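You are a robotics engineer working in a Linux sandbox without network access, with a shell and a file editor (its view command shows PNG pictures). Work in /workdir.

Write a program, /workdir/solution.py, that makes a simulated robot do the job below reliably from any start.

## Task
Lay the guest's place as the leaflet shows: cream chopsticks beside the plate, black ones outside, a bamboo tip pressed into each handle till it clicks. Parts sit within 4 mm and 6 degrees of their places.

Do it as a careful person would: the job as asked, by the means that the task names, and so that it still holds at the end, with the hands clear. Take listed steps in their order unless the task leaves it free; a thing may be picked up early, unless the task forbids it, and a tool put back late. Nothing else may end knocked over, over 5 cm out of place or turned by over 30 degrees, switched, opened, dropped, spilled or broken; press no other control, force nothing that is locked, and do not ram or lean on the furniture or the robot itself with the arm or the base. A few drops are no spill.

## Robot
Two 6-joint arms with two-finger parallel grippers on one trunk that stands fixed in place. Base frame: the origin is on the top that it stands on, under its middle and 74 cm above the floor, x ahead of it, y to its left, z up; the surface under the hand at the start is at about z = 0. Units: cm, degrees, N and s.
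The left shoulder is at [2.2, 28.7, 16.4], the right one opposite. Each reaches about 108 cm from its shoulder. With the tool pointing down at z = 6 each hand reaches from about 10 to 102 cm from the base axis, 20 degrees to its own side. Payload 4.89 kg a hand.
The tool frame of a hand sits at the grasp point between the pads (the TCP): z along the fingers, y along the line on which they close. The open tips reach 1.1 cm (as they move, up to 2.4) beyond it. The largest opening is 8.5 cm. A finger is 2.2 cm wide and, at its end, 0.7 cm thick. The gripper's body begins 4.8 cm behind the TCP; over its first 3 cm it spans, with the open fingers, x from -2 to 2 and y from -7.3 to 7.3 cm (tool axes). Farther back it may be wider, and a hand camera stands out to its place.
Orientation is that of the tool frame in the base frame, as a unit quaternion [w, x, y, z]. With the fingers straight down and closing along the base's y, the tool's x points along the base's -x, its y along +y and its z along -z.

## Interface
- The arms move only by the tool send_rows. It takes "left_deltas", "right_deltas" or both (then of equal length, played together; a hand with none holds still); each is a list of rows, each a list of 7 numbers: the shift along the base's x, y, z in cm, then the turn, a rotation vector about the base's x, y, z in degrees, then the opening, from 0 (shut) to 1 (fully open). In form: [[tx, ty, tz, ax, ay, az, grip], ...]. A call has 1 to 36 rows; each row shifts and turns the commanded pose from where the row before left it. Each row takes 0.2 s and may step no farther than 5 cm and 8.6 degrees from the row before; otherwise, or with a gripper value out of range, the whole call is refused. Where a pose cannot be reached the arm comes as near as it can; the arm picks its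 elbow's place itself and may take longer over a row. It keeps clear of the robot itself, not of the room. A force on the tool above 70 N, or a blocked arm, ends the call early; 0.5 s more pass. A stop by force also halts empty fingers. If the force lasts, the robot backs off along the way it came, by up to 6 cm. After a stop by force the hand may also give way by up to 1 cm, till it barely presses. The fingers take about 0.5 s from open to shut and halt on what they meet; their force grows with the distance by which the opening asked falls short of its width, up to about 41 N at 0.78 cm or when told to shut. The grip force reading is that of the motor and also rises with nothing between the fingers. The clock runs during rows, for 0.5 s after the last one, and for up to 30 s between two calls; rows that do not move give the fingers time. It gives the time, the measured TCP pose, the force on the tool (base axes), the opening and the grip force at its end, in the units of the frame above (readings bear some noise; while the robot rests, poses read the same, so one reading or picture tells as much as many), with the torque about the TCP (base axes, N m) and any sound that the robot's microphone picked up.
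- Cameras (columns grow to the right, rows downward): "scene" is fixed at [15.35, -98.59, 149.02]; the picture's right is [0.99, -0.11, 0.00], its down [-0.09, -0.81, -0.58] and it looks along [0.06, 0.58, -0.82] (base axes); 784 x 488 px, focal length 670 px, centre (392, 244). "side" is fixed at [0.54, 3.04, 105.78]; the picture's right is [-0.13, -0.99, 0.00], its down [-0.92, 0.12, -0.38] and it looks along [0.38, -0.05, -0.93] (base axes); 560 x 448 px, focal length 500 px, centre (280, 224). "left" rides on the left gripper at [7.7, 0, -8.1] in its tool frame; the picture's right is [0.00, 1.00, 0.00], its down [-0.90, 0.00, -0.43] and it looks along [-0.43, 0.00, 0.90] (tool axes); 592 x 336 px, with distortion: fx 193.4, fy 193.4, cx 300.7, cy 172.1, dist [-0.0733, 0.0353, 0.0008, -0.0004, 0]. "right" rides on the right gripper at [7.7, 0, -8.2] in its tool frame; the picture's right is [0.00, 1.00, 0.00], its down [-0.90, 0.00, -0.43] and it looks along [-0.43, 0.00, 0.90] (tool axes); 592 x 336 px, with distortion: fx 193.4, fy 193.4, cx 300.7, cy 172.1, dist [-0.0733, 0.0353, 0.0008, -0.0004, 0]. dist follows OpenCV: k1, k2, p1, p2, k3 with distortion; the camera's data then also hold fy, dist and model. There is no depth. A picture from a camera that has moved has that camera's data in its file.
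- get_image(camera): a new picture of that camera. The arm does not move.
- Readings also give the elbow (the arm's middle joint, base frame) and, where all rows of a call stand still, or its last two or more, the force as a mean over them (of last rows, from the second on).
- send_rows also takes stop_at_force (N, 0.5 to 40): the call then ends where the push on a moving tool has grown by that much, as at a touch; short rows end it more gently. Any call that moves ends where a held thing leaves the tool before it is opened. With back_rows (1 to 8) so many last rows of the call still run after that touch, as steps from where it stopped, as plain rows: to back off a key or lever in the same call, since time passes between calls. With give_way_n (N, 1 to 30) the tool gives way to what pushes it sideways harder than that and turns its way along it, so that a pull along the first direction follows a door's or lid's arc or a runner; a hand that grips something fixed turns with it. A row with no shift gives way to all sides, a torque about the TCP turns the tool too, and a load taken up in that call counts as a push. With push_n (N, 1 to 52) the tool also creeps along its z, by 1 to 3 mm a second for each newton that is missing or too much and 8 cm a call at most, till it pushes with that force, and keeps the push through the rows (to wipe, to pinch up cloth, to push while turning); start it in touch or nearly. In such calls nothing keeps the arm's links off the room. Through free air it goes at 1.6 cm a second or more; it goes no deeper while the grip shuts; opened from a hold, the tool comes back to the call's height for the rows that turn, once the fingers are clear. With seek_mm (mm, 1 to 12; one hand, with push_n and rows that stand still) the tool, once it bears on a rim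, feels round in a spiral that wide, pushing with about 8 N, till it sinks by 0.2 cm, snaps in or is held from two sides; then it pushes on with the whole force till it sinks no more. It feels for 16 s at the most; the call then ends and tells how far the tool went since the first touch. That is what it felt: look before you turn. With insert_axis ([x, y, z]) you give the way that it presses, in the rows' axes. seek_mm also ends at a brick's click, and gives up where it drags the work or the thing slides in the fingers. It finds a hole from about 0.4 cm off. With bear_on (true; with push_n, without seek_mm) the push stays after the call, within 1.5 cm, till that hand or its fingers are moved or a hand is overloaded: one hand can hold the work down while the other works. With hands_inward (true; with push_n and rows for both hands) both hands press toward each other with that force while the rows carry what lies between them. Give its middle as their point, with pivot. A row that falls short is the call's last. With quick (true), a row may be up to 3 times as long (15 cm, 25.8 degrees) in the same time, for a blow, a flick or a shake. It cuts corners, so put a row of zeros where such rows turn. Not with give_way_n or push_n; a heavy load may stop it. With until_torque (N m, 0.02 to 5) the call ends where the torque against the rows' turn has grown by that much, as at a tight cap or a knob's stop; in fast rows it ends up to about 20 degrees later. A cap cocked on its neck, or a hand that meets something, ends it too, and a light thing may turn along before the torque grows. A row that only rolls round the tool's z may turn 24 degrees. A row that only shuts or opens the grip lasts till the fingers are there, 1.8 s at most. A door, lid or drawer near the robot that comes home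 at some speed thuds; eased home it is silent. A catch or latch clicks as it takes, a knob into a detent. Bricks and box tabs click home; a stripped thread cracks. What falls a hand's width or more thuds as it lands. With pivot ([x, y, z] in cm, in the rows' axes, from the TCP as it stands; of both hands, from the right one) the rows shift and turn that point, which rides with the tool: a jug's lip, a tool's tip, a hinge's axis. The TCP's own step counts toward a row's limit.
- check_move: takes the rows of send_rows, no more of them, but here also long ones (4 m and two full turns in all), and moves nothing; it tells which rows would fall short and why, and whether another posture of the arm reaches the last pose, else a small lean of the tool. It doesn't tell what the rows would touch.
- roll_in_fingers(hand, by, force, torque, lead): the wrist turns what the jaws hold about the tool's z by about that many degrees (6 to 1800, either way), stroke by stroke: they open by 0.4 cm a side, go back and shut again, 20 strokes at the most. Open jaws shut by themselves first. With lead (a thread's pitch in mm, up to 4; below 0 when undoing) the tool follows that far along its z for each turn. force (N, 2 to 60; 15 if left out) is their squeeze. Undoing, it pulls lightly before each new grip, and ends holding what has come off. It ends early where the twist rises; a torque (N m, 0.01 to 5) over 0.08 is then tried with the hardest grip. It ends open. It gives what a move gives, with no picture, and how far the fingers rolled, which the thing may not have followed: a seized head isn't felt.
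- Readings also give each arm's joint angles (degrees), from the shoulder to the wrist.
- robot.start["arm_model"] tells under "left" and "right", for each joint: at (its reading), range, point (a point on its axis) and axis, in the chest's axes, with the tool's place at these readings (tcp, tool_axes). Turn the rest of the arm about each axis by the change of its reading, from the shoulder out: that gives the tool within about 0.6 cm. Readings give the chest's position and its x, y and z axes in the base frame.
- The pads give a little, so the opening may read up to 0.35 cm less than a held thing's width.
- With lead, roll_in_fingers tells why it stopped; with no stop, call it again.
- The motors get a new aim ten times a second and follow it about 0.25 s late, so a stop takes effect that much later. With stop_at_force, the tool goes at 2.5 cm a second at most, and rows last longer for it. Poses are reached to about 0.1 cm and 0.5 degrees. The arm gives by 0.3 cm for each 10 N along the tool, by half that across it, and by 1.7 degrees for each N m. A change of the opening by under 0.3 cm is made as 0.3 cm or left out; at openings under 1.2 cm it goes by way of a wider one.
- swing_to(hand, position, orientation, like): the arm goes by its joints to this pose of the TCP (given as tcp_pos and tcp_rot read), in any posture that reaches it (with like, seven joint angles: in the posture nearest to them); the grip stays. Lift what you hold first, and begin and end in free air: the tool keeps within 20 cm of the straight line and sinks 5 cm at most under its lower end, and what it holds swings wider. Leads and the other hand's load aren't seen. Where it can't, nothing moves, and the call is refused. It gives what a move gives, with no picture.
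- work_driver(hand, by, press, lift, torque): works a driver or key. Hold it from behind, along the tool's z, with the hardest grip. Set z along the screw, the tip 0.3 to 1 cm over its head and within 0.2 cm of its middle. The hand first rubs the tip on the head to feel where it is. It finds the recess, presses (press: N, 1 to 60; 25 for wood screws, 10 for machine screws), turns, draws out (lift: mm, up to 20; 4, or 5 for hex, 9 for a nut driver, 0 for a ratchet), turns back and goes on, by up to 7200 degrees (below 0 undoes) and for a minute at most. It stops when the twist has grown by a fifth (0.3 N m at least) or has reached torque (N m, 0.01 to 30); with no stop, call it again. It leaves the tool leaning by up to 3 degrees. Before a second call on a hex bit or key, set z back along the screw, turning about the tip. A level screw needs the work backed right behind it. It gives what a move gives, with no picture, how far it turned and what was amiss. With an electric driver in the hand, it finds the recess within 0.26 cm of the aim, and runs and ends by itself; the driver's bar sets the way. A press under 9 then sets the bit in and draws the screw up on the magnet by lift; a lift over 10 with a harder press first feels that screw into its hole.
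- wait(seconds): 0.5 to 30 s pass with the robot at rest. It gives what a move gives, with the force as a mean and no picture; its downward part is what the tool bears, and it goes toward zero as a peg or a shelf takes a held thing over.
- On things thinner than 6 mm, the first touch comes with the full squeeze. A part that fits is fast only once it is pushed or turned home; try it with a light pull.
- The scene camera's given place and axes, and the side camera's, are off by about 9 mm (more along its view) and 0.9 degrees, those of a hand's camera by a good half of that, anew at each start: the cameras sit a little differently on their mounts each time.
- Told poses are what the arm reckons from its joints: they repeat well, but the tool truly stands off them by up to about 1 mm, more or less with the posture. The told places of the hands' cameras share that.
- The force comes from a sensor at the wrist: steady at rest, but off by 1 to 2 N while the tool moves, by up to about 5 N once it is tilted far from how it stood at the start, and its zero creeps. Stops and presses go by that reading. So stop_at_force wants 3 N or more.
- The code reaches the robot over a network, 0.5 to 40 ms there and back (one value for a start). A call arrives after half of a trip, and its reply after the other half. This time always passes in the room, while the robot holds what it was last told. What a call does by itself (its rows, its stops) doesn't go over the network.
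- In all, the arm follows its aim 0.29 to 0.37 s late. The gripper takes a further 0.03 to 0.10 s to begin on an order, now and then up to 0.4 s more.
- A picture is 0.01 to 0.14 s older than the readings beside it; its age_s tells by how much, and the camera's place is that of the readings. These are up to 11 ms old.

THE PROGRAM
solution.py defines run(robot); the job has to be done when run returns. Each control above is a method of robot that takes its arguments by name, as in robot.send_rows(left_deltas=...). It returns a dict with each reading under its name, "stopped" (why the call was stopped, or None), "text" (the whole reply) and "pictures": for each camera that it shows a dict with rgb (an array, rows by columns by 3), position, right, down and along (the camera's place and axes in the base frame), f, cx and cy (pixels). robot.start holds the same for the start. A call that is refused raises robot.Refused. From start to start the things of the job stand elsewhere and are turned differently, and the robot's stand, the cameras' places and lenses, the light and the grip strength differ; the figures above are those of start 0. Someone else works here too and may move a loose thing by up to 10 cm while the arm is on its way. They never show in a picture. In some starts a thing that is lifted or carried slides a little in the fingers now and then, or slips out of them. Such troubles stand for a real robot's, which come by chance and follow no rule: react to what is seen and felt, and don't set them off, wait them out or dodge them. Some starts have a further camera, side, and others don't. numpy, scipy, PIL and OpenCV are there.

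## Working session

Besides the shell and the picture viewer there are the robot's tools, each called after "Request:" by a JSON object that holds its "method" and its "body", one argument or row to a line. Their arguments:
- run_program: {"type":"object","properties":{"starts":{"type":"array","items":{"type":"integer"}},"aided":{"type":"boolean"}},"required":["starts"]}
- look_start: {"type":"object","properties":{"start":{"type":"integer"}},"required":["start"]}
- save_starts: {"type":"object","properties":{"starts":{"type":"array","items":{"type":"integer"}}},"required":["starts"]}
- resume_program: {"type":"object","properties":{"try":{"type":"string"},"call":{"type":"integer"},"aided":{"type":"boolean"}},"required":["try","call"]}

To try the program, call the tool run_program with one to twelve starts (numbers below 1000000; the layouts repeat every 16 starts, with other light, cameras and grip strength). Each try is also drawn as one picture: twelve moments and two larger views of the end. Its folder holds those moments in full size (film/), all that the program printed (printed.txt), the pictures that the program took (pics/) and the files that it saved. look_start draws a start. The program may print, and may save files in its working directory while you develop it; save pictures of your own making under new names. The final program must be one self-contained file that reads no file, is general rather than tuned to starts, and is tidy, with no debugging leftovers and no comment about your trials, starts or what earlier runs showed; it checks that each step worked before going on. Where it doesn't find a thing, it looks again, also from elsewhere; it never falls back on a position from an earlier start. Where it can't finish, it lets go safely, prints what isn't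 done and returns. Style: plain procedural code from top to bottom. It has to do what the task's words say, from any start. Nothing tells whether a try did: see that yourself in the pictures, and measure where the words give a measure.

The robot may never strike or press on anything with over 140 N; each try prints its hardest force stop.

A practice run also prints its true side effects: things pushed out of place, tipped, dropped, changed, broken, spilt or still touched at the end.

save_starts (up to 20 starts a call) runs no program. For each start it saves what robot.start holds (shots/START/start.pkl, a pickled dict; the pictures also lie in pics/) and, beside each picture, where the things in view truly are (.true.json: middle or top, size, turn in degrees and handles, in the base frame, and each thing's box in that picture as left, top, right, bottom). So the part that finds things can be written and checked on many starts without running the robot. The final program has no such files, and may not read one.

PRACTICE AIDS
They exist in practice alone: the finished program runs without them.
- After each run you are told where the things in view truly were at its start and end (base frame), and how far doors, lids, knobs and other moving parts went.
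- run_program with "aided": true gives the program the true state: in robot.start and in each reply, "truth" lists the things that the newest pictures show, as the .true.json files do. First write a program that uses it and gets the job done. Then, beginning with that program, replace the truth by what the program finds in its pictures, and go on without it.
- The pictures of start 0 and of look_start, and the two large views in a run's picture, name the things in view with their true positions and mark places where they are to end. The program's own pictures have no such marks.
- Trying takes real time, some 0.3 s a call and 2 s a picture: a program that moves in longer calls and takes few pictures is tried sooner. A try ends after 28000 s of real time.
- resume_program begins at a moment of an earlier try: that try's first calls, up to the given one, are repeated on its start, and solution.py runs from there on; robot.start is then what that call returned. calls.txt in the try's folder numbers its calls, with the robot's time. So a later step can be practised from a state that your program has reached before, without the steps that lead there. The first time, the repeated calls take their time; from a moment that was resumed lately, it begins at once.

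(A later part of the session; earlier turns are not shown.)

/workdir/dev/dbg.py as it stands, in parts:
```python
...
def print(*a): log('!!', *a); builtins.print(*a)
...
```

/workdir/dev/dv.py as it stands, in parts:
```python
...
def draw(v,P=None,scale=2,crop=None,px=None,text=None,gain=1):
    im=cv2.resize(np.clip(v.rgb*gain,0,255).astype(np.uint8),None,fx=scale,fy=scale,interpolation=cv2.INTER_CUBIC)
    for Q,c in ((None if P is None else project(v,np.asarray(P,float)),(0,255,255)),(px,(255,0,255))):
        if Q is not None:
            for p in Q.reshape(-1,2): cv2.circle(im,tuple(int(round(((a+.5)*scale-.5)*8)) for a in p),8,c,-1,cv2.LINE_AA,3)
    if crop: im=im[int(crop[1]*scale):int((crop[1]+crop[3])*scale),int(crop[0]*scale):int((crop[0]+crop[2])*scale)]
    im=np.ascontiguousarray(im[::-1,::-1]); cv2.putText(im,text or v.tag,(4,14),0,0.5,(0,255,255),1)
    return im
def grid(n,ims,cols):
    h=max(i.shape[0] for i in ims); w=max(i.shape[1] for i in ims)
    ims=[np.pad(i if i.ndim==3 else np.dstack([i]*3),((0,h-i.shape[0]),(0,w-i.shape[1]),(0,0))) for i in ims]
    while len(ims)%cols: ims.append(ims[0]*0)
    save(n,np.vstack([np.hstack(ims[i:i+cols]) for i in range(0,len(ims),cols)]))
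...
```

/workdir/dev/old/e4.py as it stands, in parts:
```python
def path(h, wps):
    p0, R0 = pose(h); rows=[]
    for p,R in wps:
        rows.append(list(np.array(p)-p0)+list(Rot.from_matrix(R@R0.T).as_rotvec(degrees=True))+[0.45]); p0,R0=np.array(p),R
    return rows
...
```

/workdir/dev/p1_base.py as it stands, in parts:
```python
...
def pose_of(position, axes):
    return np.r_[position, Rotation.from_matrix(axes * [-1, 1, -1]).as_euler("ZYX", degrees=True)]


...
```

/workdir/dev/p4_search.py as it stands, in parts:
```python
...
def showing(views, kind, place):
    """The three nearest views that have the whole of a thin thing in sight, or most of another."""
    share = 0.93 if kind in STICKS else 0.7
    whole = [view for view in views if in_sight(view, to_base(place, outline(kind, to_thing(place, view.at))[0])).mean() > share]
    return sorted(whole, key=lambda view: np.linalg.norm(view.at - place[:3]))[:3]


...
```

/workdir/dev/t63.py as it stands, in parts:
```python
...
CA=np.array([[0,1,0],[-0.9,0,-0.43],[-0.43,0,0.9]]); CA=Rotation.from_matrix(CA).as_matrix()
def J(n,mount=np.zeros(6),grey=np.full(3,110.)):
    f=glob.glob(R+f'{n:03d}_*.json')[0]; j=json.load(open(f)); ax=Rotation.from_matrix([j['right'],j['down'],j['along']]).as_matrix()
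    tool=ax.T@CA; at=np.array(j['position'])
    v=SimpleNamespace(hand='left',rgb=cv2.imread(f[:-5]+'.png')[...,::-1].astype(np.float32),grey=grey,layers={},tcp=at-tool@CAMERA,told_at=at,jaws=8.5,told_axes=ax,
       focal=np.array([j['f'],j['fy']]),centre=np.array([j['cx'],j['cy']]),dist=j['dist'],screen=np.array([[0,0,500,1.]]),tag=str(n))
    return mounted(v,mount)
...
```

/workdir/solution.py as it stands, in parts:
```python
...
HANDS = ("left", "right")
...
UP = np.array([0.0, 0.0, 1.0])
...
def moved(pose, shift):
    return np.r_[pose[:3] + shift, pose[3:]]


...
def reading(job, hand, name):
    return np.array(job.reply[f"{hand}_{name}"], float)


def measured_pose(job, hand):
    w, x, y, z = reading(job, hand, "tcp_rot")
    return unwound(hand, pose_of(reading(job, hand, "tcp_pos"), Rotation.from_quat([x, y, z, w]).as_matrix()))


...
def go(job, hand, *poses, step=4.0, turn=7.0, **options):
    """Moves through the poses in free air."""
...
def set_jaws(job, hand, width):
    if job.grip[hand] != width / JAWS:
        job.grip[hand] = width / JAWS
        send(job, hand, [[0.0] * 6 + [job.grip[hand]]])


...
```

Request:
{"method": "run_program", "body": {
  "starts": [61004,62013,63013,64001,65015,66014,67008,68002,69011,70004,71014,72008]
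}}

```text
start 61004: the program ran to its end; ended at 2401 s after 1412 calls; force stops 0; side effects: none; picture: runs/056_start61004/film.png
truly, at the start (base frame, cm): lacquer place board middle [32.2, 3.3, 0.7], turned -90.0 degrees; chopstick rest middle [19.8, 43.7, 1.4], turned -91.0 degrees; bone plate middle [36.8, 40.2, 1.7], turned -91.0 degrees; handleless cup middle [24.4, 32.6, 3.1], turned -91.0 degrees; cream chopstick handle middle [24.5, -22.0, 2.2], turned -88.0 degrees; cream chopstick handle middle [24.7, -27.0, 2.2], turned -88.0 degrees; black chopstick handle middle [24.9, -32.0, 2.2], turned -88.0 degrees; black chopstick handle middle [25.0, -37.0, 2.2], turned -88.0 degrees; bamboo tip middle [39.6, -21.6, 2.0], turned -88.0 degrees; bamboo tip middle [39.8, -26.6, 2.0], turned -88.0 degrees; bamboo tip middle [39.9, -31.5, 2.0], turned -88.0 degrees; bamboo tip middle [40.1, -36.6, 2.0], turned -88.0 degrees; place setting leaflet middle [59.0, -2.0, 13.3], turned -87.0 degrees; chopstick tray middle [30.7, -29.4, 1.1], turned -88.0 degrees
truly, at the end (base frame, cm): lacquer place board middle [32.2, 3.3, 0.7], turned -90.0 degrees; chopstick rest middle [16.3, 29.6, 2.2], turned -35.0 degrees; bone plate middle [36.8, 40.2, 1.7], turned -91.0 degrees; handleless cup middle [37.2, 10.2, 3.6], turned -87.0 degrees; cream chopstick handle middle [24.5, -22.0, 2.2], turned -88.0 degrees; cream chopstick handle middle [24.7, -27.0, 2.2], turned -88.0 degrees; black chopstick handle middle [24.9, -32.0, 2.2], turned -88.0 degrees; black chopstick handle middle [25.0, -37.0, 2.2], turned -88.0 degrees; bamboo tip middle [39.6, -21.6, 2.0], turned -88.0 degrees; bamboo tip middle [39.8, -26.6, 2.0], turned -88.0 degrees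; bamboo tip middle [39.9, -31.5, 2.0], turned -88.0 degrees; bamboo tip middle [40.1, -36.6, 2.0], turned -88.0 degrees; china tray middle [30.8, 40.3, 0.7], turned -91.0 degrees; red napkin middle [51.5, -83.9, 2.3], its own corners [[47.6, -81.2, 0.1], [51.3, -93.6, 0.1], [55.8, -82.3, 3.9], [54.8, -72.1, 0.4]], 18% lying open; chopstick tray middle [30.7, -29.4, 1.1], turned -88.0 degrees
Setback: no hand can take the chopstick rest.
Setback: something is in the way to the chopstick rest.
Setback: the right hand did not arrive (stopped in row 13 (right hand): the held thing left the tool; the commanded pose is now the measured one).
Setback: the right hand did not arrive (stopped in row 18 (right hand): the held thing left the tool; the commanded pose is now the measured one).
Setback: not found: chopstick rest.
Setback: not found: chopstick rest.
Setback: not found: chopstick rest.
Setback: not found: chopstick rest.
Setback: not found: chopstick rest.
Setback: not found: chopstick rest.
Setback: not found: chopstick rest.
Setback: not found: chopstick rest.
Setback: not found: chopstick rest.
Setback: not found: chopstick rest.
Not done: chopstick rest, cream handle 1, cream handle 2, black handle 3, black handle 4, tip 1, tip 2, tip 3, tip 4, cup, plate.

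start 62013: the program ran to its end; ended at 916 s after 655 calls; force stops 0; side effects: none; picture: runs/056_start62013/film.png
truly, at the start (base frame, cm): lacquer place board middle [32.6, 3.5, 0.7], turned -90.0 degrees; chopstick rest middle [19.5, 38.9, 1.4], turned -89.0 degrees; bone plate middle [36.6, 36.1, 1.7], turned -89.0 degrees; handleless cup middle [24.6, 28.0, 3.1], turned -89.0 degrees; cream chopstick handle middle [27.1, -21.0, 2.2], turned -90.0 degrees; cream chopstick handle middle [27.1, -26.0, 2.2], turned -90.0 degrees; black chopstick handle middle [27.1, -31.0, 2.2], turned -90.0 degrees; black chopstick handle middle [27.1, -36.0, 2.2], turned -90.0 degrees; bamboo tip middle [42.3, -21.0, 2.0], turned -90.0 degrees; bamboo tip middle [42.3, -26.0, 2.0], turned -90.0 degrees; bamboo tip middle [42.3, -31.0, 2.0], turned -90.0 degrees; bamboo tip middle [42.3, -36.0, 2.0], turned -90.0 degrees; place setting leaflet middle [59.5, 4.3, 13.3], turned -90.0 degrees; chopstick tray middle [33.1, -28.5, 1.1], turned -90.0 degrees; china tray middle [30.6, 36.0, 0.7], turned -89.0 degrees
truly, at the end (base frame, cm): lacquer place board middle [32.7, 3.7, 0.7], turned -91.0 degrees; chopstick rest middle [38.2, -4.7, 1.9], turned -91.0 degrees; bone plate middle [28.0, 11.4, 2.2], turned 61.0 degrees; handleless cup middle [40.9, 11.3, 3.6], turned -92.0 degrees; cream chopstick handle middle [30.5, 0.0, 2.0], turned -91.0 degrees; cream chopstick handle middle [30.5, -2.7, 2.0], turned -91.0 degrees; black chopstick handle middle [30.5, -6.5, 2.0], turned -91.0 degrees; black chopstick handle middle [30.4, -9.1, 2.0], turned -90.0 degrees; bamboo tip middle [41.6, -0.2, 2.7], turned -89.0 degrees; bamboo tip middle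 [41.6, -2.9, 2.8], turned -89.0 degrees; bamboo tip middle [41.6, -6.6, 2.8], turned -92.0 degrees; bamboo tip middle [41.5, -9.2, 2.8], turned -89.0 degrees; china tray middle [30.6, 36.0, 0.7], turned -89.0 degrees; red napkin middle [51.5, -83.9, 2.3], its own corners [[47.6, -81.2, 0.1], [51.3, -93.6, 0.1], [55.8, -82.3, 3.9], [54.8, -72.1, 0.4]], 18% lying open; chopstick tray middle [33.1, -28.5, 1.1], turned -90.0 degrees
Setback: something is in the way to the chopstick rest.
Setback: no hand can take the chopstick rest.
The place is laid.

start 63013: the program ran to its end; ended at 638 s after 452 calls; force stops 0; side effects: none; picture: runs/056_start63013/film.png
truly, at the start (base frame, cm): lacquer place board middle [33.0, 2.5, 0.7], turned -91.0 degrees; chopstick rest middle [20.5, 37.2, 1.4], turned -87.0 degrees; bone plate middle [37.6, 34.9, 1.7], turned -87.0 degrees; handleless cup middle [25.9, 26.5, 3.1], turned -87.0 degrees; cream chopstick handle middle [27.1, -21.0, 2.2], turned -90.0 degrees; cream chopstick handle middle [27.1, -26.0, 2.2], turned -90.0 degrees; black chopstick handle middle [27.1, -31.0, 2.2], turned -90.0 degrees; black chopstick handle middle [27.1, -36.0, 2.2], turned -90.0 degrees; bamboo tip middle [42.3, -21.0, 2.0], turned -90.0 degrees; bamboo tip middle [42.3, -26.0, 2.0], turned -90.0 degrees; bamboo tip middle [42.3, -31.0, 2.0], turned -90.0 degrees; bamboo tip middle [42.3, -36.0, 2.0], turned -90.0 degrees; place setting leaflet middle [61.0, 1.5, 13.3], turned -90.0 degrees; chopstick tray middle [33.1, -28.5, 1.1], turned -90.0 degrees; china tray middle [31.6, 34.6, 0.7], turned -87.0 degrees
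truly, at the end (base frame, cm): lacquer place board middle [33.0, 2.5, 0.7], turned -91.0 degrees; chopstick rest middle [38.5, -5.9, 1.9], turned -91.0 degrees; bone plate middle [28.3, 10.2, 2.2], turned -15.0 degrees; handleless cup middle [41.3, 10.0, 3.6], turned -85.0 degrees; cream chopstick handle middle [30.8, -1.3, 2.0], turned -90.0 degrees; cream chopstick handle middle [30.8, -3.8, 2.0], turned -91.0 degrees; black chopstick handle middle [30.8, -7.6, 2.0], turned -91.0 degrees; black chopstick handle middle [30.7, -10.2, 2.0], turned -90.0 degrees; bamboo tip middle [41.9, -1.4, 2.8], turned -89.0 degrees; bamboo tip middle [42.0, -4.0, 2.8], turned -89.0 degrees; bamboo tip middle [41.9, -7.9, 2.8], turned -93.0 degrees; bamboo tip middle [41.8, -10.3, 2.8], turned -89.0 degrees; china tray middle [31.6, 34.6, 0.7], turned -87.0 degrees; red napkin middle [51.5, -83.9, 2.3], its own corners [[47.6, -81.2, 0.1], [51.3, -93.6, 0.1], [55.8, -82.3, 3.9], [54.8, -72.1, 0.4]], 18% lying open; chopstick tray middle [33.1, -28.5, 1.1], turned -90.0 degrees
The place is laid.

start 64001: the program ran to its end; ended at 695 s after 466 calls; force stops 0; side effects: none; picture: runs/056_start64001/film.png
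truly, at the start (base frame, cm): lacquer place board middle [30.3, -0.5, 0.7], turned -13.0 degrees; chopstick rest middle [28.5, 39.3, 1.4], turned -97.0 degrees; bone plate middle [45.0, 34.1, 1.7], turned -97.0 degrees; handleless cup middle [31.9, 27.8, 3.1], turned -97.0 degrees; cream chopstick handle middle [30.0, -24.7, 2.2], turned -88.0 degrees; cream chopstick handle middle [30.1, -29.7, 2.2], turned -88.0 degrees; black chopstick handle middle [30.3, -34.7, 2.2], turned -88.0 degrees; black chopstick handle middle [30.4, -39.7, 2.2], turned -88.0 degrees; bamboo tip middle [45.1, -24.4, 2.0], turned -88.0 degrees; bamboo tip middle [45.2, -29.4, 2.0], turned -88.0 degrees; bamboo tip middle [45.4, -34.3, 2.0], turned -89.0 degrees; bamboo tip middle [45.5, -39.4, 2.0], turned -88.0 degrees; place setting leaflet middle [64.0, -3.4, 13.3], turned -89.0 degrees; chopstick tray middle [36.2, -32.1, 1.1], turned -88.0 degrees; china tray middle [39.0, 34.9, 0.7], turned -97.0 degrees
truly, at the end (base frame, cm): lacquer place board middle [30.2, -0.7, 0.7], turned -12.0 degrees; chopstick rest middle [39.4, 3.0, 1.9], turned -12.0 degrees; bone plate middle [21.7, -3.8, 2.2], turned -32.0 degrees; handleless cup middle [24.4, 9.0, 3.6], turned -111.0 degrees; cream chopstick handle middle [33.4, -3.6, 2.0], turned -12.0 degrees; cream chopstick handle middle [35.9, -4.1, 2.0], turned -12.0 degrees; black chopstick handle middle [39.6, -5.0, 2.0], turned -12.0 degrees; black chopstick handle middle [42.2, -5.6, 2.0], turned -12.0 degrees; bamboo tip middle [35.7, 7.3, 2.8], turned -11.0 degrees; bamboo tip middle [38.3, 6.8, 2.8], turned -14.0 degrees; bamboo tip middle [42.0, 5.8, 2.7], turned -14.0 degrees; bamboo tip middle [44.5, 5.2, 2.7], turned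 -11.0 degrees; china tray middle [39.0, 34.9, 0.7], turned -97.0 degrees; chopstick tray middle [36.1, -32.1, 1.1], turned -88.0 degrees
The place is laid.

start 65015: the program ran to its end; ended at 714 s after 468 calls; force stops 0; side effects: none; picture: runs/056_start65015/film.png
truly, at the start (base frame, cm): lacquer place board middle [31.0, 9.2, 0.7], turned 169.0 degrees; chopstick rest middle [26.2, 46.3, 1.4], turned -94.0 degrees; bone plate middle [42.9, 41.9, 1.7], turned -94.0 degrees; handleless cup middle [30.2, 35.0, 3.1], turned -94.0 degrees; cream chopstick handle middle [30.1, -16.1, 2.2], turned -87.0 degrees; cream chopstick handle middle [30.4, -21.1, 2.2], turned -87.0 degrees; black chopstick handle middle [30.6, -26.1, 2.2], turned -87.0 degrees; black chopstick handle middle [30.9, -31.1, 2.2], turned -87.0 degrees; bamboo tip middle [45.2, -15.4, 2.0], turned -87.0 degrees; bamboo tip middle [45.5, -20.4, 2.0], turned -87.0 degrees; bamboo tip middle [45.7, -25.3, 2.0], turned -87.0 degrees; bamboo tip middle [46.0, -30.4, 2.0], turned -87.0 degrees; place setting leaflet middle [65.6, 11.0, 13.3], turned -94.0 degrees; chopstick tray middle [36.4, -23.3, 1.1], turned -87.0 degrees; china tray middle [36.9, 42.3, 0.7], turned -94.0 degrees
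truly, at the end (base frame, cm): lacquer place board middle [31.0, 9.2, 0.7], turned 169.0 degrees; chopstick rest middle [21.8, 5.5, 1.9], turned -12.0 degrees; bone plate middle [39.6, 12.3, 2.2], turned -109.0 degrees; handleless cup middle [37.1, -0.2, 3.6], turned -104.0 degrees; cream chopstick handle middle [27.8, 12.2, 2.0], turned 168.0 degrees; cream chopstick handle middle [25.3, 12.6, 2.0], turned 168.0 degrees; black chopstick handle middle [21.5, 13.4, 2.0], turned 169.0 degrees; black chopstick handle middle [18.9, 13.9, 2.0], turned 169.0 degrees; bamboo tip middle [25.6, 1.3, 2.7], turned 170.0 degrees; bamboo tip middle [23.0, 1.7, 2.8], turned 170.0 degrees; bamboo tip middle [19.3, 2.5, 2.8], turned 167.0 degrees; bamboo tip middle [16.8, 3.0, 2.8], turned 176.0 degrees; china tray middle [36.9, 42.3, 0.7], turned -94.0 degrees; red napkin middle [56.5, -78.9, 2.3], its own corners [[52.6, -76.2, 0.1], [56.3, -88.6, 0.1], [60.8, -77.3, 3.9], [59.8, -67.1, 0.4]], 18% lying open
The place is laid.

start 66014: the program ran to its end; ended at 746 s after 483 calls; force stops 0; side effects: none; picture: runs/056_start66014/film.png
truly, at the start (base frame, cm): lacquer place board middle [30.5, -1.2, 0.7], turned 86.0 degrees; chopstick rest middle [25.5, 36.5, 1.4], turned -88.0 degrees; bone plate middle [42.6, 33.9, 1.7], turned -88.0 degrees; handleless cup middle [30.7, 25.7, 3.1], turned -88.0 degrees; cream chopstick handle middle [32.2, -26.0, 2.2], turned -90.0 degrees; cream chopstick handle middle [32.2, -31.0, 2.2], turned -90.0 degrees; black chopstick handle middle [32.2, -36.0, 2.2], turned -90.0 degrees; black chopstick handle middle [32.2, -41.0, 2.2], turned -90.0 degrees; bamboo tip middle [47.3, -26.0, 2.0], turned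 -90.0 degrees; bamboo tip middle [47.3, -31.0, 2.0], turned -90.0 degrees; bamboo tip middle [47.3, -35.9, 2.0], turned -90.0 degrees; bamboo tip middle [47.3, -41.0, 2.0], turned -90.0 degrees; place setting leaflet middle [66.0, -0.9, 13.3], turned -90.0 degrees; china tray middle [36.6, 33.7, 0.7], turned -88.0 degrees; chopstick tray middle [38.1, -33.5, 1.1], turned -90.0 degrees
truly, at the end (base frame, cm): lacquer place board middle [30.5, -1.1, 0.7], turned 86.0 degrees; chopstick rest middle [25.6, 7.5, 1.9], turned -94.0 degrees; bone plate middle [34.6, -9.1, 2.2], turned -123.0 degrees; handleless cup middle [21.6, -8.2, 3.6], turned -90.0 degrees; cream chopstick handle middle [33.1, 2.4, 2.0], turned 86.0 degrees; cream chopstick handle middle [33.2, 5.0, 2.0], turned 86.0 degrees; black chopstick handle middle [33.5, 8.8, 2.0], turned 86.0 degrees; black chopstick handle middle [33.7, 11.4, 2.0], turned 86.0 degrees; bamboo tip middle [22.0, 3.2, 2.7], turned 87.0 degrees; bamboo tip middle [22.1, 5.8, 2.8], turned 88.0 degrees; bamboo tip middle [22.4, 9.5, 2.7], turned 84.0 degrees; bamboo tip middle [22.6, 12.2, 2.8], turned 87.0 degrees; china tray middle [36.6, 33.7, 0.7], turned -88.0 degrees; chopstick tray middle [38.1, -33.4, 1.1], turned -90.0 degrees
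The place is laid.

start 67008: the program ran to its end; ended at 669 s after 444 calls; force stops 0; side effects: none; picture: runs/056_start67008/film.png
truly, at the start (base frame, cm): lacquer place board middle [30.2, 3.4, 0.7], turned -86.0 degrees; chopstick rest middle [26.2, 43.2, 1.4], turned -93.0 degrees; bone plate middle [43.0, 39.0, 1.7], turned -93.0 degrees; handleless cup middle [30.4, 32.0, 3.1], turned -93.0 degrees; cream chopstick handle middle [25.9, -22.2, 2.2], turned -87.0 degrees; cream chopstick handle middle [26.2, -27.2, 2.2], turned -87.0 degrees; black chopstick handle middle [26.4, -32.2, 2.2], turned -87.0 degrees; black chopstick handle middle [26.7, -37.2, 2.2], turned -87.0 degrees; bamboo tip middle [41.0, -21.5, 2.0], turned -87.0 degrees; bamboo tip middle [41.3, -26.5, 2.0], turned -87.0 degrees; bamboo tip middle [41.5, -31.4, 2.0], turned -87.0 degrees; bamboo tip middle [41.8, -36.5, 2.0], turned -87.0 degrees; place setting leaflet middle [58.6, 3.5, 13.3], turned -90.0 degrees; china tray middle [37.0, 39.4, 0.7], turned -93.0 degrees
truly, at the end (base frame, cm): lacquer place board middle [30.1, 3.6, 0.7], turned -86.0 degrees; chopstick rest middle [36.2, -4.2, 1.9], turned -86.0 degrees; bone plate middle [24.7, 10.9, 2.2], turned -21.0 degrees; handleless cup middle [37.6, 12.0, 3.6], turned -92.0 degrees; cream chopstick handle middle [28.1, -0.3, 2.0], turned -86.0 degrees; cream chopstick handle middle [28.3, -2.9, 2.0], turned -86.0 degrees; black chopstick handle middle [28.6, -6.7, 2.0], turned -86.0 degrees; black chopstick handle middle [28.8, -9.3, 2.0], turned -86.0 degrees; bamboo tip middle [39.1, 0.5, 2.7], turned -84.0 degrees; bamboo tip middle [39.3, -2.0, 2.7], turned -84.0 degrees;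 bamboo tip middle [39.7, -5.8, 2.8], turned -90.0 degrees; bamboo tip middle [39.9, -8.5, 2.7], turned -85.0 degrees; china tray middle [37.0, 39.4, 0.7], turned -93.0 degrees; red napkin middle [51.5, -83.8, 2.3], its own corners [[47.6, -81.2, 0.1], [51.3, -93.6, 0.1], [55.9, -82.3, 3.9], [54.9, -72.1, 0.4]], 18% lying open; chopstick tray middle [32.2, -29.3, 1.1], turned -87.0 degrees
The place is laid.

start 68002: the program ran to its end; ended at 653 s after 457 calls; force stops 0; side effects: none; picture: runs/056_start68002/film.png
truly, at the start (base frame, cm): lacquer place board middle [37.6, 9.5, 0.7], turned -90.0 degrees; chopstick rest middle [25.4, 44.8, 1.4], turned -88.0 degrees; bone plate middle [42.5, 42.2, 1.7], turned -88.0 degrees; handleless cup middle [30.6, 34.0, 3.1], turned -88.0 degrees; cream chopstick handle middle [30.8, -14.9, 2.2], turned -91.0 degrees; cream chopstick handle middle [30.7, -19.9, 2.2], turned -91.0 degrees; black chopstick handle middle [30.6, -24.9, 2.2], turned -91.0 degrees; black chopstick handle middle [30.5, -29.9, 2.2], turned -91.0 degrees; bamboo tip middle [45.9, -15.3, 2.0], turned -91.0 degrees; bamboo tip middle [45.8, -20.3, 2.0], turned -91.0 degrees; bamboo tip middle [45.7, -25.2, 2.0], turned -91.0 degrees; bamboo tip middle [45.6, -30.3, 2.0], turned -91.0 degrees; chopstick tray middle [36.6, -22.6, 1.1], turned -91.0 degrees; place setting leaflet middle [65.3, 10.9, 13.3], turned -93.0 degrees; china tray middle [36.5, 42.0, 0.7], turned -88.0 degrees
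truly, at the end (base frame, cm): lacquer place board middle [37.6, 9.5, 0.7], turned -90.0 degrees; chopstick rest middle [43.1, 1.3, 1.9], turned -90.0 degrees; bone plate middle [32.7, 17.2, 2.2], turned -17.0 degrees; handleless cup middle [45.8, 17.2, 3.6], turned -86.0 degrees; cream chopstick handle middle [35.4, 5.8, 2.0], turned -90.0 degrees; cream chopstick handle middle [35.4, 3.2, 2.0], turned -90.0 degrees; black chopstick handle middle [35.4, -0.7, 2.0], turned -90.0 degrees; black chopstick handle middle [35.4, -3.3, 2.0], turned -90.0 degrees; bamboo tip middle [46.5, 5.8, 2.8], turned -88.0 degrees; bamboo tip middle [46.6, 3.2, 2.8], turned -88.0 degrees; bamboo tip middle [46.5, -0.6, 2.8], turned -91.0 degrees; bamboo tip middle [46.5, -3.2, 2.8], turned -88.0 degrees; china tray middle [36.5, 42.0, 0.7], turned -88.0 degrees; red napkin middle [56.5, -78.9, 2.3], its own corners [[52.6, -76.2, 0.1], [56.3, -88.6, 0.1], [60.8, -77.3, 3.9], [59.8, -67.1, 0.4]], 18% lying open
The place is laid.

start 69011: the program ran to its end; ended at 658 s after 457 calls; force stops 0; side effects: none; picture: runs/056_start69011/film.png
truly, at the start (base frame, cm): lacquer place board middle [32.2, 3.7, 0.7], turned -91.0 degrees; chopstick rest middle [24.0, 40.5, 1.4], turned -84.0 degrees; bone plate middle [41.2, 39.0, 1.7], turned -84.0 degrees; handleless cup middle [29.9, 30.0, 3.1], turned -84.0 degrees; cream chopstick handle middle [24.8, -21.7, 2.2], turned -90.0 degrees; cream chopstick handle middle [24.8, -26.7, 2.2], turned -90.0 degrees; black chopstick handle middle [24.9, -31.7, 2.2], turned -90.0 degrees; black chopstick handle middle [24.9, -36.7, 2.2], turned -90.0 degrees; bamboo tip middle [39.9, -21.6, 2.0], turned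 -89.0 degrees; bamboo tip middle [39.9, -26.6, 2.0], turned -89.0 degrees; bamboo tip middle [40.0, -31.5, 2.0], turned -90.0 degrees; bamboo tip middle [40.0, -36.6, 2.0], turned -89.0 degrees; place setting leaflet middle [60.8, -0.2, 13.3], turned -89.0 degrees; china tray middle [35.2, 38.4, 0.7], turned -84.0 degrees
truly, at the end (base frame, cm): lacquer place board middle [32.2, 3.8, 0.7], turned -91.0 degrees; chopstick rest middle [37.5, -4.6, 1.9], turned -92.0 degrees; bone plate middle [27.7, 11.7, 2.2], turned -19.0 degrees; handleless cup middle [40.5, 11.4, 3.6], turned -88.0 degrees; cream chopstick handle middle [30.0, 0.1, 2.0], turned -92.0 degrees; cream chopstick handle middle [29.8, -2.5, 2.0], turned -91.0 degrees; black chopstick handle middle [29.9, -6.3, 2.0], turned -91.0 degrees; black chopstick handle middle [29.7, -9.0, 2.0], turned -91.0 degrees; bamboo tip middle [41.1, -0.2, 2.8], turned -90.0 degrees; bamboo tip middle [41.0, -2.7, 2.8], turned -90.0 degrees; bamboo tip middle [41.0, -6.5, 2.8], turned -93.0 degrees; bamboo tip middle [40.9, -9.2, 2.8], turned -89.0 degrees; china tray middle [35.3, 38.4, 0.7], turned -84.0 degrees; red napkin middle [51.5, -83.9, 2.3], its own corners [[47.6, -81.2, 0.1], [51.3, -93.6, 0.1], [55.8, -82.3, 3.9], [54.8, -72.1, 0.4]], 18% lying open; chopstick tray middle [30.8, -29.0, 1.1], turned -90.0 degrees
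The place is laid.

start 70004: the program ran to its end; ended at 732 s after 504 calls; force stops 0; side effects: none; picture: runs/056_start70004/film.png
truly, at the start (base frame, cm): lacquer place board middle [31.0, 4.3, 0.7], turned -92.0 degrees; chopstick rest middle [23.6, 42.5, 1.4], turned -91.0 degrees; bone plate middle [40.6, 39.0, 1.7], turned -91.0 degrees; handleless cup middle [28.3, 31.4, 3.1], turned -91.0 degrees; cream chopstick handle middle [26.3, -20.2, 2.2], turned -92.0 degrees; cream chopstick handle middle [26.2, -25.2, 2.2], turned -92.0 degrees; black chopstick handle middle [26.0, -30.2, 2.2], turned -92.0 degrees; black chopstick handle middle [25.8, -35.2, 2.2], turned -92.0 degrees; bamboo tip middle [41.4, -20.8, 2.0], turned -92.0 degrees; bamboo tip middle [41.2, -25.8, 2.0], turned -92.0 degrees; bamboo tip middle [41.1, -30.7, 2.0], turned -92.0 degrees; bamboo tip middle [40.9, -35.8, 2.0], turned -92.0 degrees; place setting leaflet middle [61.1, -0.7, 13.3], turned -90.0 degrees; chopstick tray middle [32.0, -27.9, 1.1], turned -92.0 degrees; china tray middle [34.6, 39.1, 0.7], turned -91.0 degrees
truly, at the end (base frame, cm): lacquer place board middle [31.0, 4.3, 0.7], turned -92.0 degrees; chopstick rest middle [36.1, -4.2, 1.9], turned -93.0 degrees; bone plate middle [26.4, 12.1, 2.2], turned -90.0 degrees; handleless cup middle [39.4, 11.7, 3.6], turned -93.0 degrees; cream chopstick handle middle [28.5, 0.6, 2.0], turned -93.0 degrees; cream chopstick handle middle [28.6, -2.0, 2.0], turned -93.0 degrees; black chopstick handle middle [28.3, -5.8, 2.0], turned -92.0 degrees; black chopstick handle middle [28.2, -8.5, 2.0], turned -92.0 degrees; bamboo tip middle [39.6, 0.1, 2.7], turned -85.0 degrees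; bamboo tip middle [39.7, -2.5, 2.8], turned -91.0 degrees; bamboo tip middle [39.5, -6.3, 2.8], turned -94.0 degrees; bamboo tip middle [39.3, -8.9, 2.8], turned -91.0 degrees; china tray middle [34.6, 39.1, 0.7], turned -91.0 degrees; red napkin middle [51.5, -83.9, 2.3], its own corners [[47.6, -81.2, 0.1], [51.3, -93.6, 0.1], [55.8, -82.3, 3.9], [54.8, -72.1, 0.4]], 18% lying open
The place is laid.

start 71014: the program ran to its end; ended at 602 s after 434 calls; force stops 0; side effects: none; picture: runs/056_start71014/film.png
truly, at the start (base frame, cm): lacquer place board middle [37.2, 3.3, 0.7], turned -94.0 degrees; chopstick rest middle [25.7, 41.5, 1.4], turned -88.0 degrees; bone plate middle [42.8, 39.1, 1.7], turned -88.0 degrees; handleless cup middle [31.0, 30.8, 3.1], turned -88.0 degrees; cream chopstick handle middle [32.1, -21.8, 2.2], turned -90.0 degrees; cream chopstick handle middle [32.1, -26.8, 2.2], turned -90.0 degrees; black chopstick handle middle [32.1, -31.8, 2.2], turned -90.0 degrees; black chopstick handle middle [32.1, -36.8, 2.2], turned -90.0 degrees; bamboo tip middle [47.2, -21.8, 2.0], turned -90.0 degrees; bamboo tip middle [47.2, -26.8, 2.0], turned -90.0 degrees; bamboo tip middle [47.2, -31.7, 2.0], turned -90.0 degrees; bamboo tip middle [47.2, -36.8, 2.0], turned -90.0 degrees; place setting leaflet middle [63.6, 3.5, 13.3], turned -90.0 degrees; chopstick tray middle [38.0, -29.3, 1.1], turned -90.0 degrees; china tray middle [36.8, 38.8, 0.7], turned -88.0 degrees
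truly, at the end (base frame, cm): lacquer place board middle [37.2, 3.3, 0.7], turned -94.0 degrees; chopstick rest middle [42.2, -5.2, 1.9], turned -94.0 degrees; bone plate middle [32.9, 11.3, 2.2], turned 58.0 degrees; handleless cup middle [45.8, 10.6, 3.6], turned -86.0 degrees; cream chopstick handle middle [34.7, -0.3, 2.0], turned -94.0 degrees; cream chopstick handle middle [34.6, -2.9, 2.0], turned -94.0 degrees; black chopstick handle middle [34.3, -6.6, 2.0], turned -94.0 degrees; black chopstick handle middle [34.1, -9.2, 2.0], turned -94.0 degrees; bamboo tip middle [45.8, -1.0, 2.8], turned -92.0 degrees; bamboo tip middle [45.7, -3.6, 2.8], turned -92.0 degrees; bamboo tip middle [45.4, -7.4, 2.8], turned -96.0 degrees; bamboo tip middle [45.2, -10.0, 2.8], turned -92.0 degrees; china tray middle [36.8, 38.8, 0.7], turned -88.0 degrees; red napkin middle [56.5, -83.8, 2.3], its own corners [[52.6, -81.2, 0.1], [56.3, -93.6, 0.1], [60.9, -82.3, 3.9], [59.9, -72.1, 0.4]], 18% lying open; chopstick tray middle [38.0, -29.2, 1.1], turned -90.0 degrees
The place is laid.

start 72008: the program ran to its end; ended at 712 s after 482 calls; force stops 0; side effects: none; picture: runs/056_start72008/film.png
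truly, at the start (base frame, cm): lacquer place board middle [32.6, 3.7, 0.7], turned -88.0 degrees; chopstick rest middle [23.8, 43.0, 1.4], turned -90.0 degrees; bone plate middle [40.8, 39.7, 1.7], turned -90.0 degrees; handleless cup middle [28.6, 32.0, 3.1], turned -90.0 degrees; cream chopstick handle middle [26.9, -21.6, 2.2], turned -93.0 degrees; cream chopstick handle middle [26.7, -26.6, 2.2], turned -93.0 degrees; black chopstick handle middle [26.5, -31.6, 2.2], turned -93.0 degrees; black chopstick handle middle [26.2, -36.6, 2.2], turned -93.0 degrees; bamboo tip middle [42.0, -22.4, 2.0], turned -93.0 degrees; bamboo tip middle [41.8, -27.4, 2.0], turned -93.0 degrees; bamboo tip middle [41.5, -32.3, 2.0], turned -93.0 degrees; bamboo tip middle [41.3, -37.4, 2.0], turned -93.0 degrees; place setting leaflet middle [59.7, 2.0, 13.3], turned -92.0 degrees; chopstick tray middle [32.5, -29.4, 1.1], turned -93.0 degrees; china tray middle [34.8, 39.8, 0.7], turned -90.0 degrees
truly, at the end (base frame, cm): lacquer place board middle [32.6, 3.7, 0.7], turned -88.0 degrees; chopstick rest middle [38.4, -4.3, 1.9], turned -88.0 degrees; bone plate middle [27.6, 11.4, 2.2], turned 42.0 degrees; handleless cup middle [40.7, 11.7, 3.6], turned -87.0 degrees; cream chopstick handle middle [30.5, 0.1, 2.0], turned -89.0 degrees; cream chopstick handle middle [30.6, -2.6, 2.0], turned -89.0 degrees; black chopstick handle middle [30.6, -6.4, 2.0], turned -88.0 degrees; black chopstick handle middle [30.7, -9.1, 2.0], turned -88.0 degrees; bamboo tip middle [41.6, 0.3, 2.7], turned -87.0 degrees; bamboo tip middle [41.7, -2.3, 2.7], turned -87.0 degrees; bamboo tip middle [41.7, -6.1, 2.7], turned -87.0 degrees; bamboo tip middle [41.8, -8.7, 2.7], turned -87.0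 degrees; china tray middle [34.8, 39.8, 0.7], turned -90.0 degrees; red napkin middle [51.5, -83.9, 2.3], its own corners [[47.6, -81.2, 0.1], [51.3, -93.6, 0.1], [55.8, -82.3, 3.9], [54.8, -72.1, 0.4]], 18% lying open; chopstick tray middle [32.5, -29.5, 1.1], turned -93.0 degrees
The place is laid.
```

```bash
cd /workdir/runs/056_start61004; ls pics | grep png | head -120 | sed 's/.png//; s/_left/L/; s/_right/R/' | tr '\n' ' '; echo; awk '$2<720' calls.txt | grep -v check_move | sed 's/ s send_rows/S/; s/ s get_image/I/' | awk '{printf "%s:%s ",$1,$2}' | cut -c1-2600; cat ../../dev/x61.py; for s in 048_start28012 049_start28012 047_start40012 047_start41020; do echo == $s; grep "plan (\|!!\|>> .*rest\|left the" ../$s/log.txt | cut -c1-150; done
```

```text
000L 000R 000_scene 000_side 011L 014L 018L 021L 025L 028L 032L 036L 039L 042L 046L 052R 055R 059R 062R 066R 069R 072R 075R 079R 1002L 1005L 100L 1011R 1014R 1017R 1020R 1023R 1028L 1031L 1034L 1037L 1040L 1043L 1048R 104L 1051R 1054R 1057R 1060R 1066L 1069L 1072L 1075L 1078L 107L 1081L 1086R 1089R 1092R 1095R 1098R 1101R 1106L 1109L 110L 1112L 1115L 1119L 1124R 1127R 1130R 1133R 1136R 113L 1141L 1144L 1147L 1150L 1153L 1157L 1162R 1165R 1168R 1171R 1174R 1179L 117L 1182L 1185L 1188L 1191L 1194L 1199R 1202R 1205R 1208R 1211R 1214R 1220L 1223L 1226L 1229L 1232L 1237R 1240R 1243R 1246R 1249R 124R 1254L 1257L 1260L 1263L 1267L 1270L 1275R 1278R 127R 1281R 1284R 1287R 1292L 1295L 1298L 1301L 
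1:1.9S 2:3.5S 4:6.1S 6:8.9S 8:12.0S 9:12.0I 11:16.9S 12:16.9I 14:20.5S 15:20.5I 17:22.7S 18:22.7I 20:26.4S 21:26.4I 23:30.3S 24:30.3I 26:35.3S 27:35.3I 29:36.9S 30:36.9I 32:38.6S 33:38.6I 35:40.2S 36:40.2I 38:46.5S 39:46.5I 41:50.1S 43:54.5S 44:54.5I 46:58.2S 47:58.2I 49:60.5S 50:60.5I 52:64.1S 53:64.1I 55:66.0S 56:66.0I 58:67.6S 59:67.6I 61:69.3S 62:69.3I 64:70.9S 65:70.9I 67:72.6S 68:72.6I 70:105.0S 71:106.3S 79:110.0S 80:111.2S 82:114.1S 84:117.1S 85:118.3S 86:118.3I 88:123.4S 89:123.4I 91:125.1S 92:125.1I 94:126.7S 95:126.7I 97:128.4S 98:128.4I 100:134.7S 101:134.7I 103:138.3S 105:142.4S 106:143.6S 107:143.6I 109:145.2S 110:145.3I 112:146.9S 113:146.9I 115:148.6S 116:148.6I 118:150.3S 119:150.3I 121:159.8S 122:161.0S 134:166.7S 135:166.7I 136:167.6S 137:168.8S 138:171.4S 143:172.5S 145:178.6S 147:181.4S 149:184.5S 150:184.5I 152:189.5S 153:189.5I 155:191.2S 156:191.2I 158:192.8S 159:192.8I 161:194.5S 162:194.5I 164:200.8S 165:200.8I 167:204.4S 169:208.5S 170:209.7S 171:209.7I 173:211.4S 174:211.4I 176:213.1S 177:213.1I 179:214.7S 180:214.7I 182:216.4S 183:216.4I 185:229.3S 188:231.8S 189:231.8I 190:232.7S 191:237.6S 192:239.2S 193:240.6S 195:245.1S 196:245.9S 197:250.9S 198:251.9S 199:253.9S 201:257.4S 202:259.0S 219:265.4S 220:265.4I 221:266.3S 222:271.1S 223:272.1S 224:273.6S 226:276.7S 227:278.7S 232:279.9S 234:285.7S 236:288.6S 238:291.6S 239:291.6I 241:295.6S 242:295.6I 244:297.3S 245:297.3I 247:299.0S 248:299.0I 250:300.7S 251:300.7I 253:307.0S 254:307.0I 256:310.6S 258:314.7S 259:316.1S 260:316.1I 262:317.8S 263:317.8I 265:319.4S 266:319.4I 268:321.1S 269:321.1I 271:322.8S 272:322.8I 274:336.9S 275:338.1S 285:343.3S 286:343.3I 288:344.6S 289:344.6I 290:345.5S 291:350.1S 292:351.1S 293:352.5S 295:356.5S 296:358.5S 298:361.4S 299:362.4S 301:368.0S 303:371.1S 304:371.1I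 306:375.1S 307:375.1I 309:376.8S 310:376.8I 312:378.4S 313:378.4I 315:380.1S 316:380.1I 318:386.4S 319:386.4I 321:390.0S 323:394.1S 324:395.7S 325:395.7I 327:397.3S 328:397.4I 330:399.0S 331:399.0I 333:400.6S 334:400.6I 336:402.3S 337:402.3I 339:416.8S 341:419.4S 342:419.4I 344:421.1S 345:421.1I 347:423.2S 348:423.2I 350:424.8S 351:424.8I 353:426.9S 354:426.9I 356:428.5S 357:428.5I 359:445.7S 361:449.8S 362:449.8I 364:451.4S 365:451.4I 367:453.5S 368:453.5I 370:455.1S 371:455.1I 373:457.2S 374:457.2I 376:458.8S 377:458.8I 379:482.5S 381:486.1S 382:486.1I 384:487.8S 385:487.8I 387:489.5S 388:489.5I 390:495.7S 391:495.7I 393:497.4S 394:497.4I 396:525.9S 398:529.9S 399:529.9I 401:531.6S 402:531.6I 404:533.2S 405:533.2I 407:534.9S 408:534.9I 410:536.6S 411:536.6I 413:569.9S 415:572.9S

# ---- only the rest (development only)
ROUNDS = 4
_lay61 = lay
def lay(job, part):
    if part.kind != 'rest': raise Stop
    return _lay61(job, part)
def _verdict(job): pass
== 048_start28012
   plan ('right', array([ -4.34,  -0.42,   2.41, 175.37,  24.59, -11.01]), 180)
   plan ('left', array([ 5.55,  0.  ,  2.35,  0.  , 45.  ,  0.  ]), 0)
!! ['toppled 0']
   plan ('left', array([ 5.55,  0.  ,  2.35,  0.  , 45.  ,  0.  ]), 0)
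!! ['toppled 0']
   plan ('left', array([ 5.55,  0.  ,  2.35,  0.  , 45.  ,  0.  ]), 0)
!! ['toppled 0']
!! calls {'send_rows': 72, 'check_move': 82, 'get_image': 31} real 415 cpu 40
== 049_start28012
   plan ('right', array([ -4.34,  -0.42,   2.41, 175.37,  24.59, -11.01]), 180)
   plan ('right', array([  -1.28,    0.85,    2.61, -171.8 ,   23.7 ,   19.72]), 180)
!! ['toppled 0']
   plan ('right', array([  4.43,   0.46,   2.6 ,  -4.63,  24.59, -11.01]), 0)
!! ['toppled 0']
   plan ('right', array([  -1.28,    0.85,    2.61, -171.8 ,   23.7 ,   19.72]), 180)
  >> 204.2 right carry topple : stopped in row 3 (right hand): the held thing left the tool; the commanded pose is now the measured one [-1.5  0.3 -0.
!! the right hand did not arrive (stopped in row 3 (right hand): the held thing left the tool; the commanded pose is now the measured one)
!! calls {'send_rows': 70, 'check_move': 67, 'get_image': 30} real 348 cpu 41
== 047_start40012
!! Setback: no hand can take the chopstick rest.
   plan ('right', array([ -4.34,  -0.42,   2.41, 175.37,  24.59, -11.01]), 180)
   plan ('right', array([ -1.08,   0.  ,   2.32, 180.  ,  25.  ,   0.  ]), 180)
!! calls {'send_rows': 69, 'check_move': 63, 'get_image': 36} real 399 cpu 37
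== 047_start41020
!! Setback: no hand can take the chopstick rest.
   plan ('right', array([ -4.28,   0.  ,   2.32, 180.  ,  25.  ,   0.  ]), 180)
   plan ('right', array([ -1.08,   0.  ,   2.32, 180.  ,  25.  ,   0.  ]), 180)
  >> 202.2 right travel carry lay : stopped in row 6 (right hand): the held thing left the tool; the commanded pose is now the measured one [ 0.6  0.2
!! Setback: the right hand did not arrive (stopped in row 6 (right hand): the held thing left the tool; the commanded pose is now the measured one).
   plan ('right', array([ -1.08,   0.  ,   2.32, 180.  ,  25.  ,   0.  ]), 180)
!! calls {'send_rows': 93, 'check_move': 72, 'get_image': 48} real 544 cpu 45
```

```bash
cd /workdir/dev; cat > t73.py <<'E'
from t63 import *
import t63
t63.R='/workdir/runs/056_start61004/pics/'
fs=sorted(glob.glob(t63.R+'*.json'),key=lambda f:int(os.path.basename(f).split('_')[0]))
ims=[]
for f in fs:
    n=int(os.path.basename(f).split('_')[0])
    if 0<n<480:
        v=J(n); pose=pose_of(v.tcp,v.told_axes.T@CA)
        if v.tcp[2]<12: print(n,os.path.basename(f)[4:9],pose); ims.append(draw(v,scale=1,gain=1.5,text=str(n)))
rest=np.array([16.3,29.6,2.2,-35,0]); vs=[J(int(os.path.basename(f).split('_')[0])) for f in fs if 350<int(os.path.basename(f).split('_')[0])<480]
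near=showing(vs,'rest',rest); print([v.tag for v in near])
for v in near[:2]: ims.append(draw(v,scale=1,gain=1.5))
grid('v73',ims,2)
E
python3 t73.py
```

```text
154 right [ 20.61  37.37   7.87 -95.9   24.26 -11.22]
214 left. [26.39 39.92  8.63 -4.86 15.2  -0.09]
248 right [ 20.72  37.34   7.6  -95.56  24.52 -11.25]
318 right [ 17.62  29.73   6.97 -87.63  45.01  -0.31]
321 right [ 18.45  29.36   7.02 -85.33  45.05  -0.25]
['426', '465', '423']
```

View /workdir/view/v73.png

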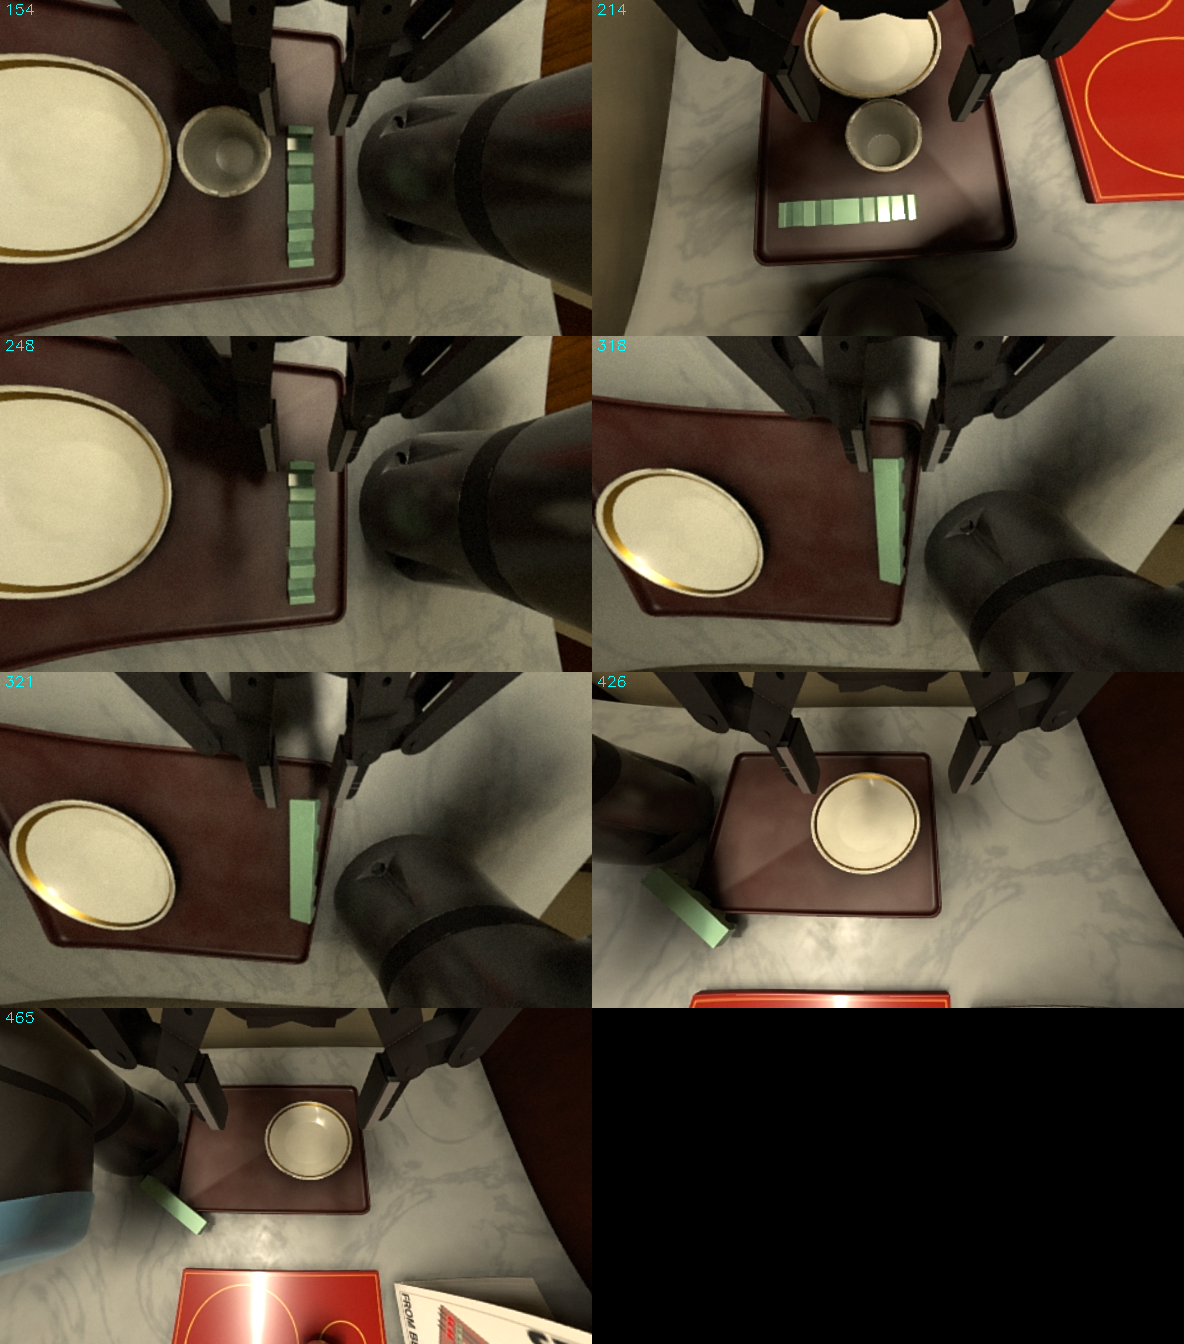

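```bash
cd /workdir/dev; cat > x74.py <<'E'

def run(robot):
    np.set_printoptions(precision=2, suppress=True)
    job = SimpleNamespace(robot=robot, reply=robot.start, heard_click=False, aim={}, grip={'left': 1.0, 'right': 3.2 / 8.5})
    print(robot.start['text'][:160].replace('\n', ' '))
    job.reply = robot.wait(seconds=0.5)
    for hand in HANDS: job.aim[hand] = measured_pose(job, hand)
    def tell(what):
        t = [t for t in robot.get_image(camera='right').get('truth') or [] if 'k rest' in t['name']]
        print(what, measured_pose(job, 'right'), reading(job, 'right', 'width'), reading(job, 'right', 'ft_force'), [(x['centre'], x['yaw'], x['tilt'], x['foot_top_z']) for x in t])
    tell('down'); print('left', job.aim['left'])
    set_jaws(job, 'right', 0.0); tell('shut')
    go(job, 'right', moved(job.aim['right'], 2 * UP), step=0.5); tell('up')
    for k in range(4):
        with suppress(Setback): go(job, 'right', moved(job.aim['right'], np.array([0.75, -5, 0])), step=2.0)
        tell(k)
E
cat p[0-9]_*.py x74.py > ../solution.py
```

```text
(no output)
```

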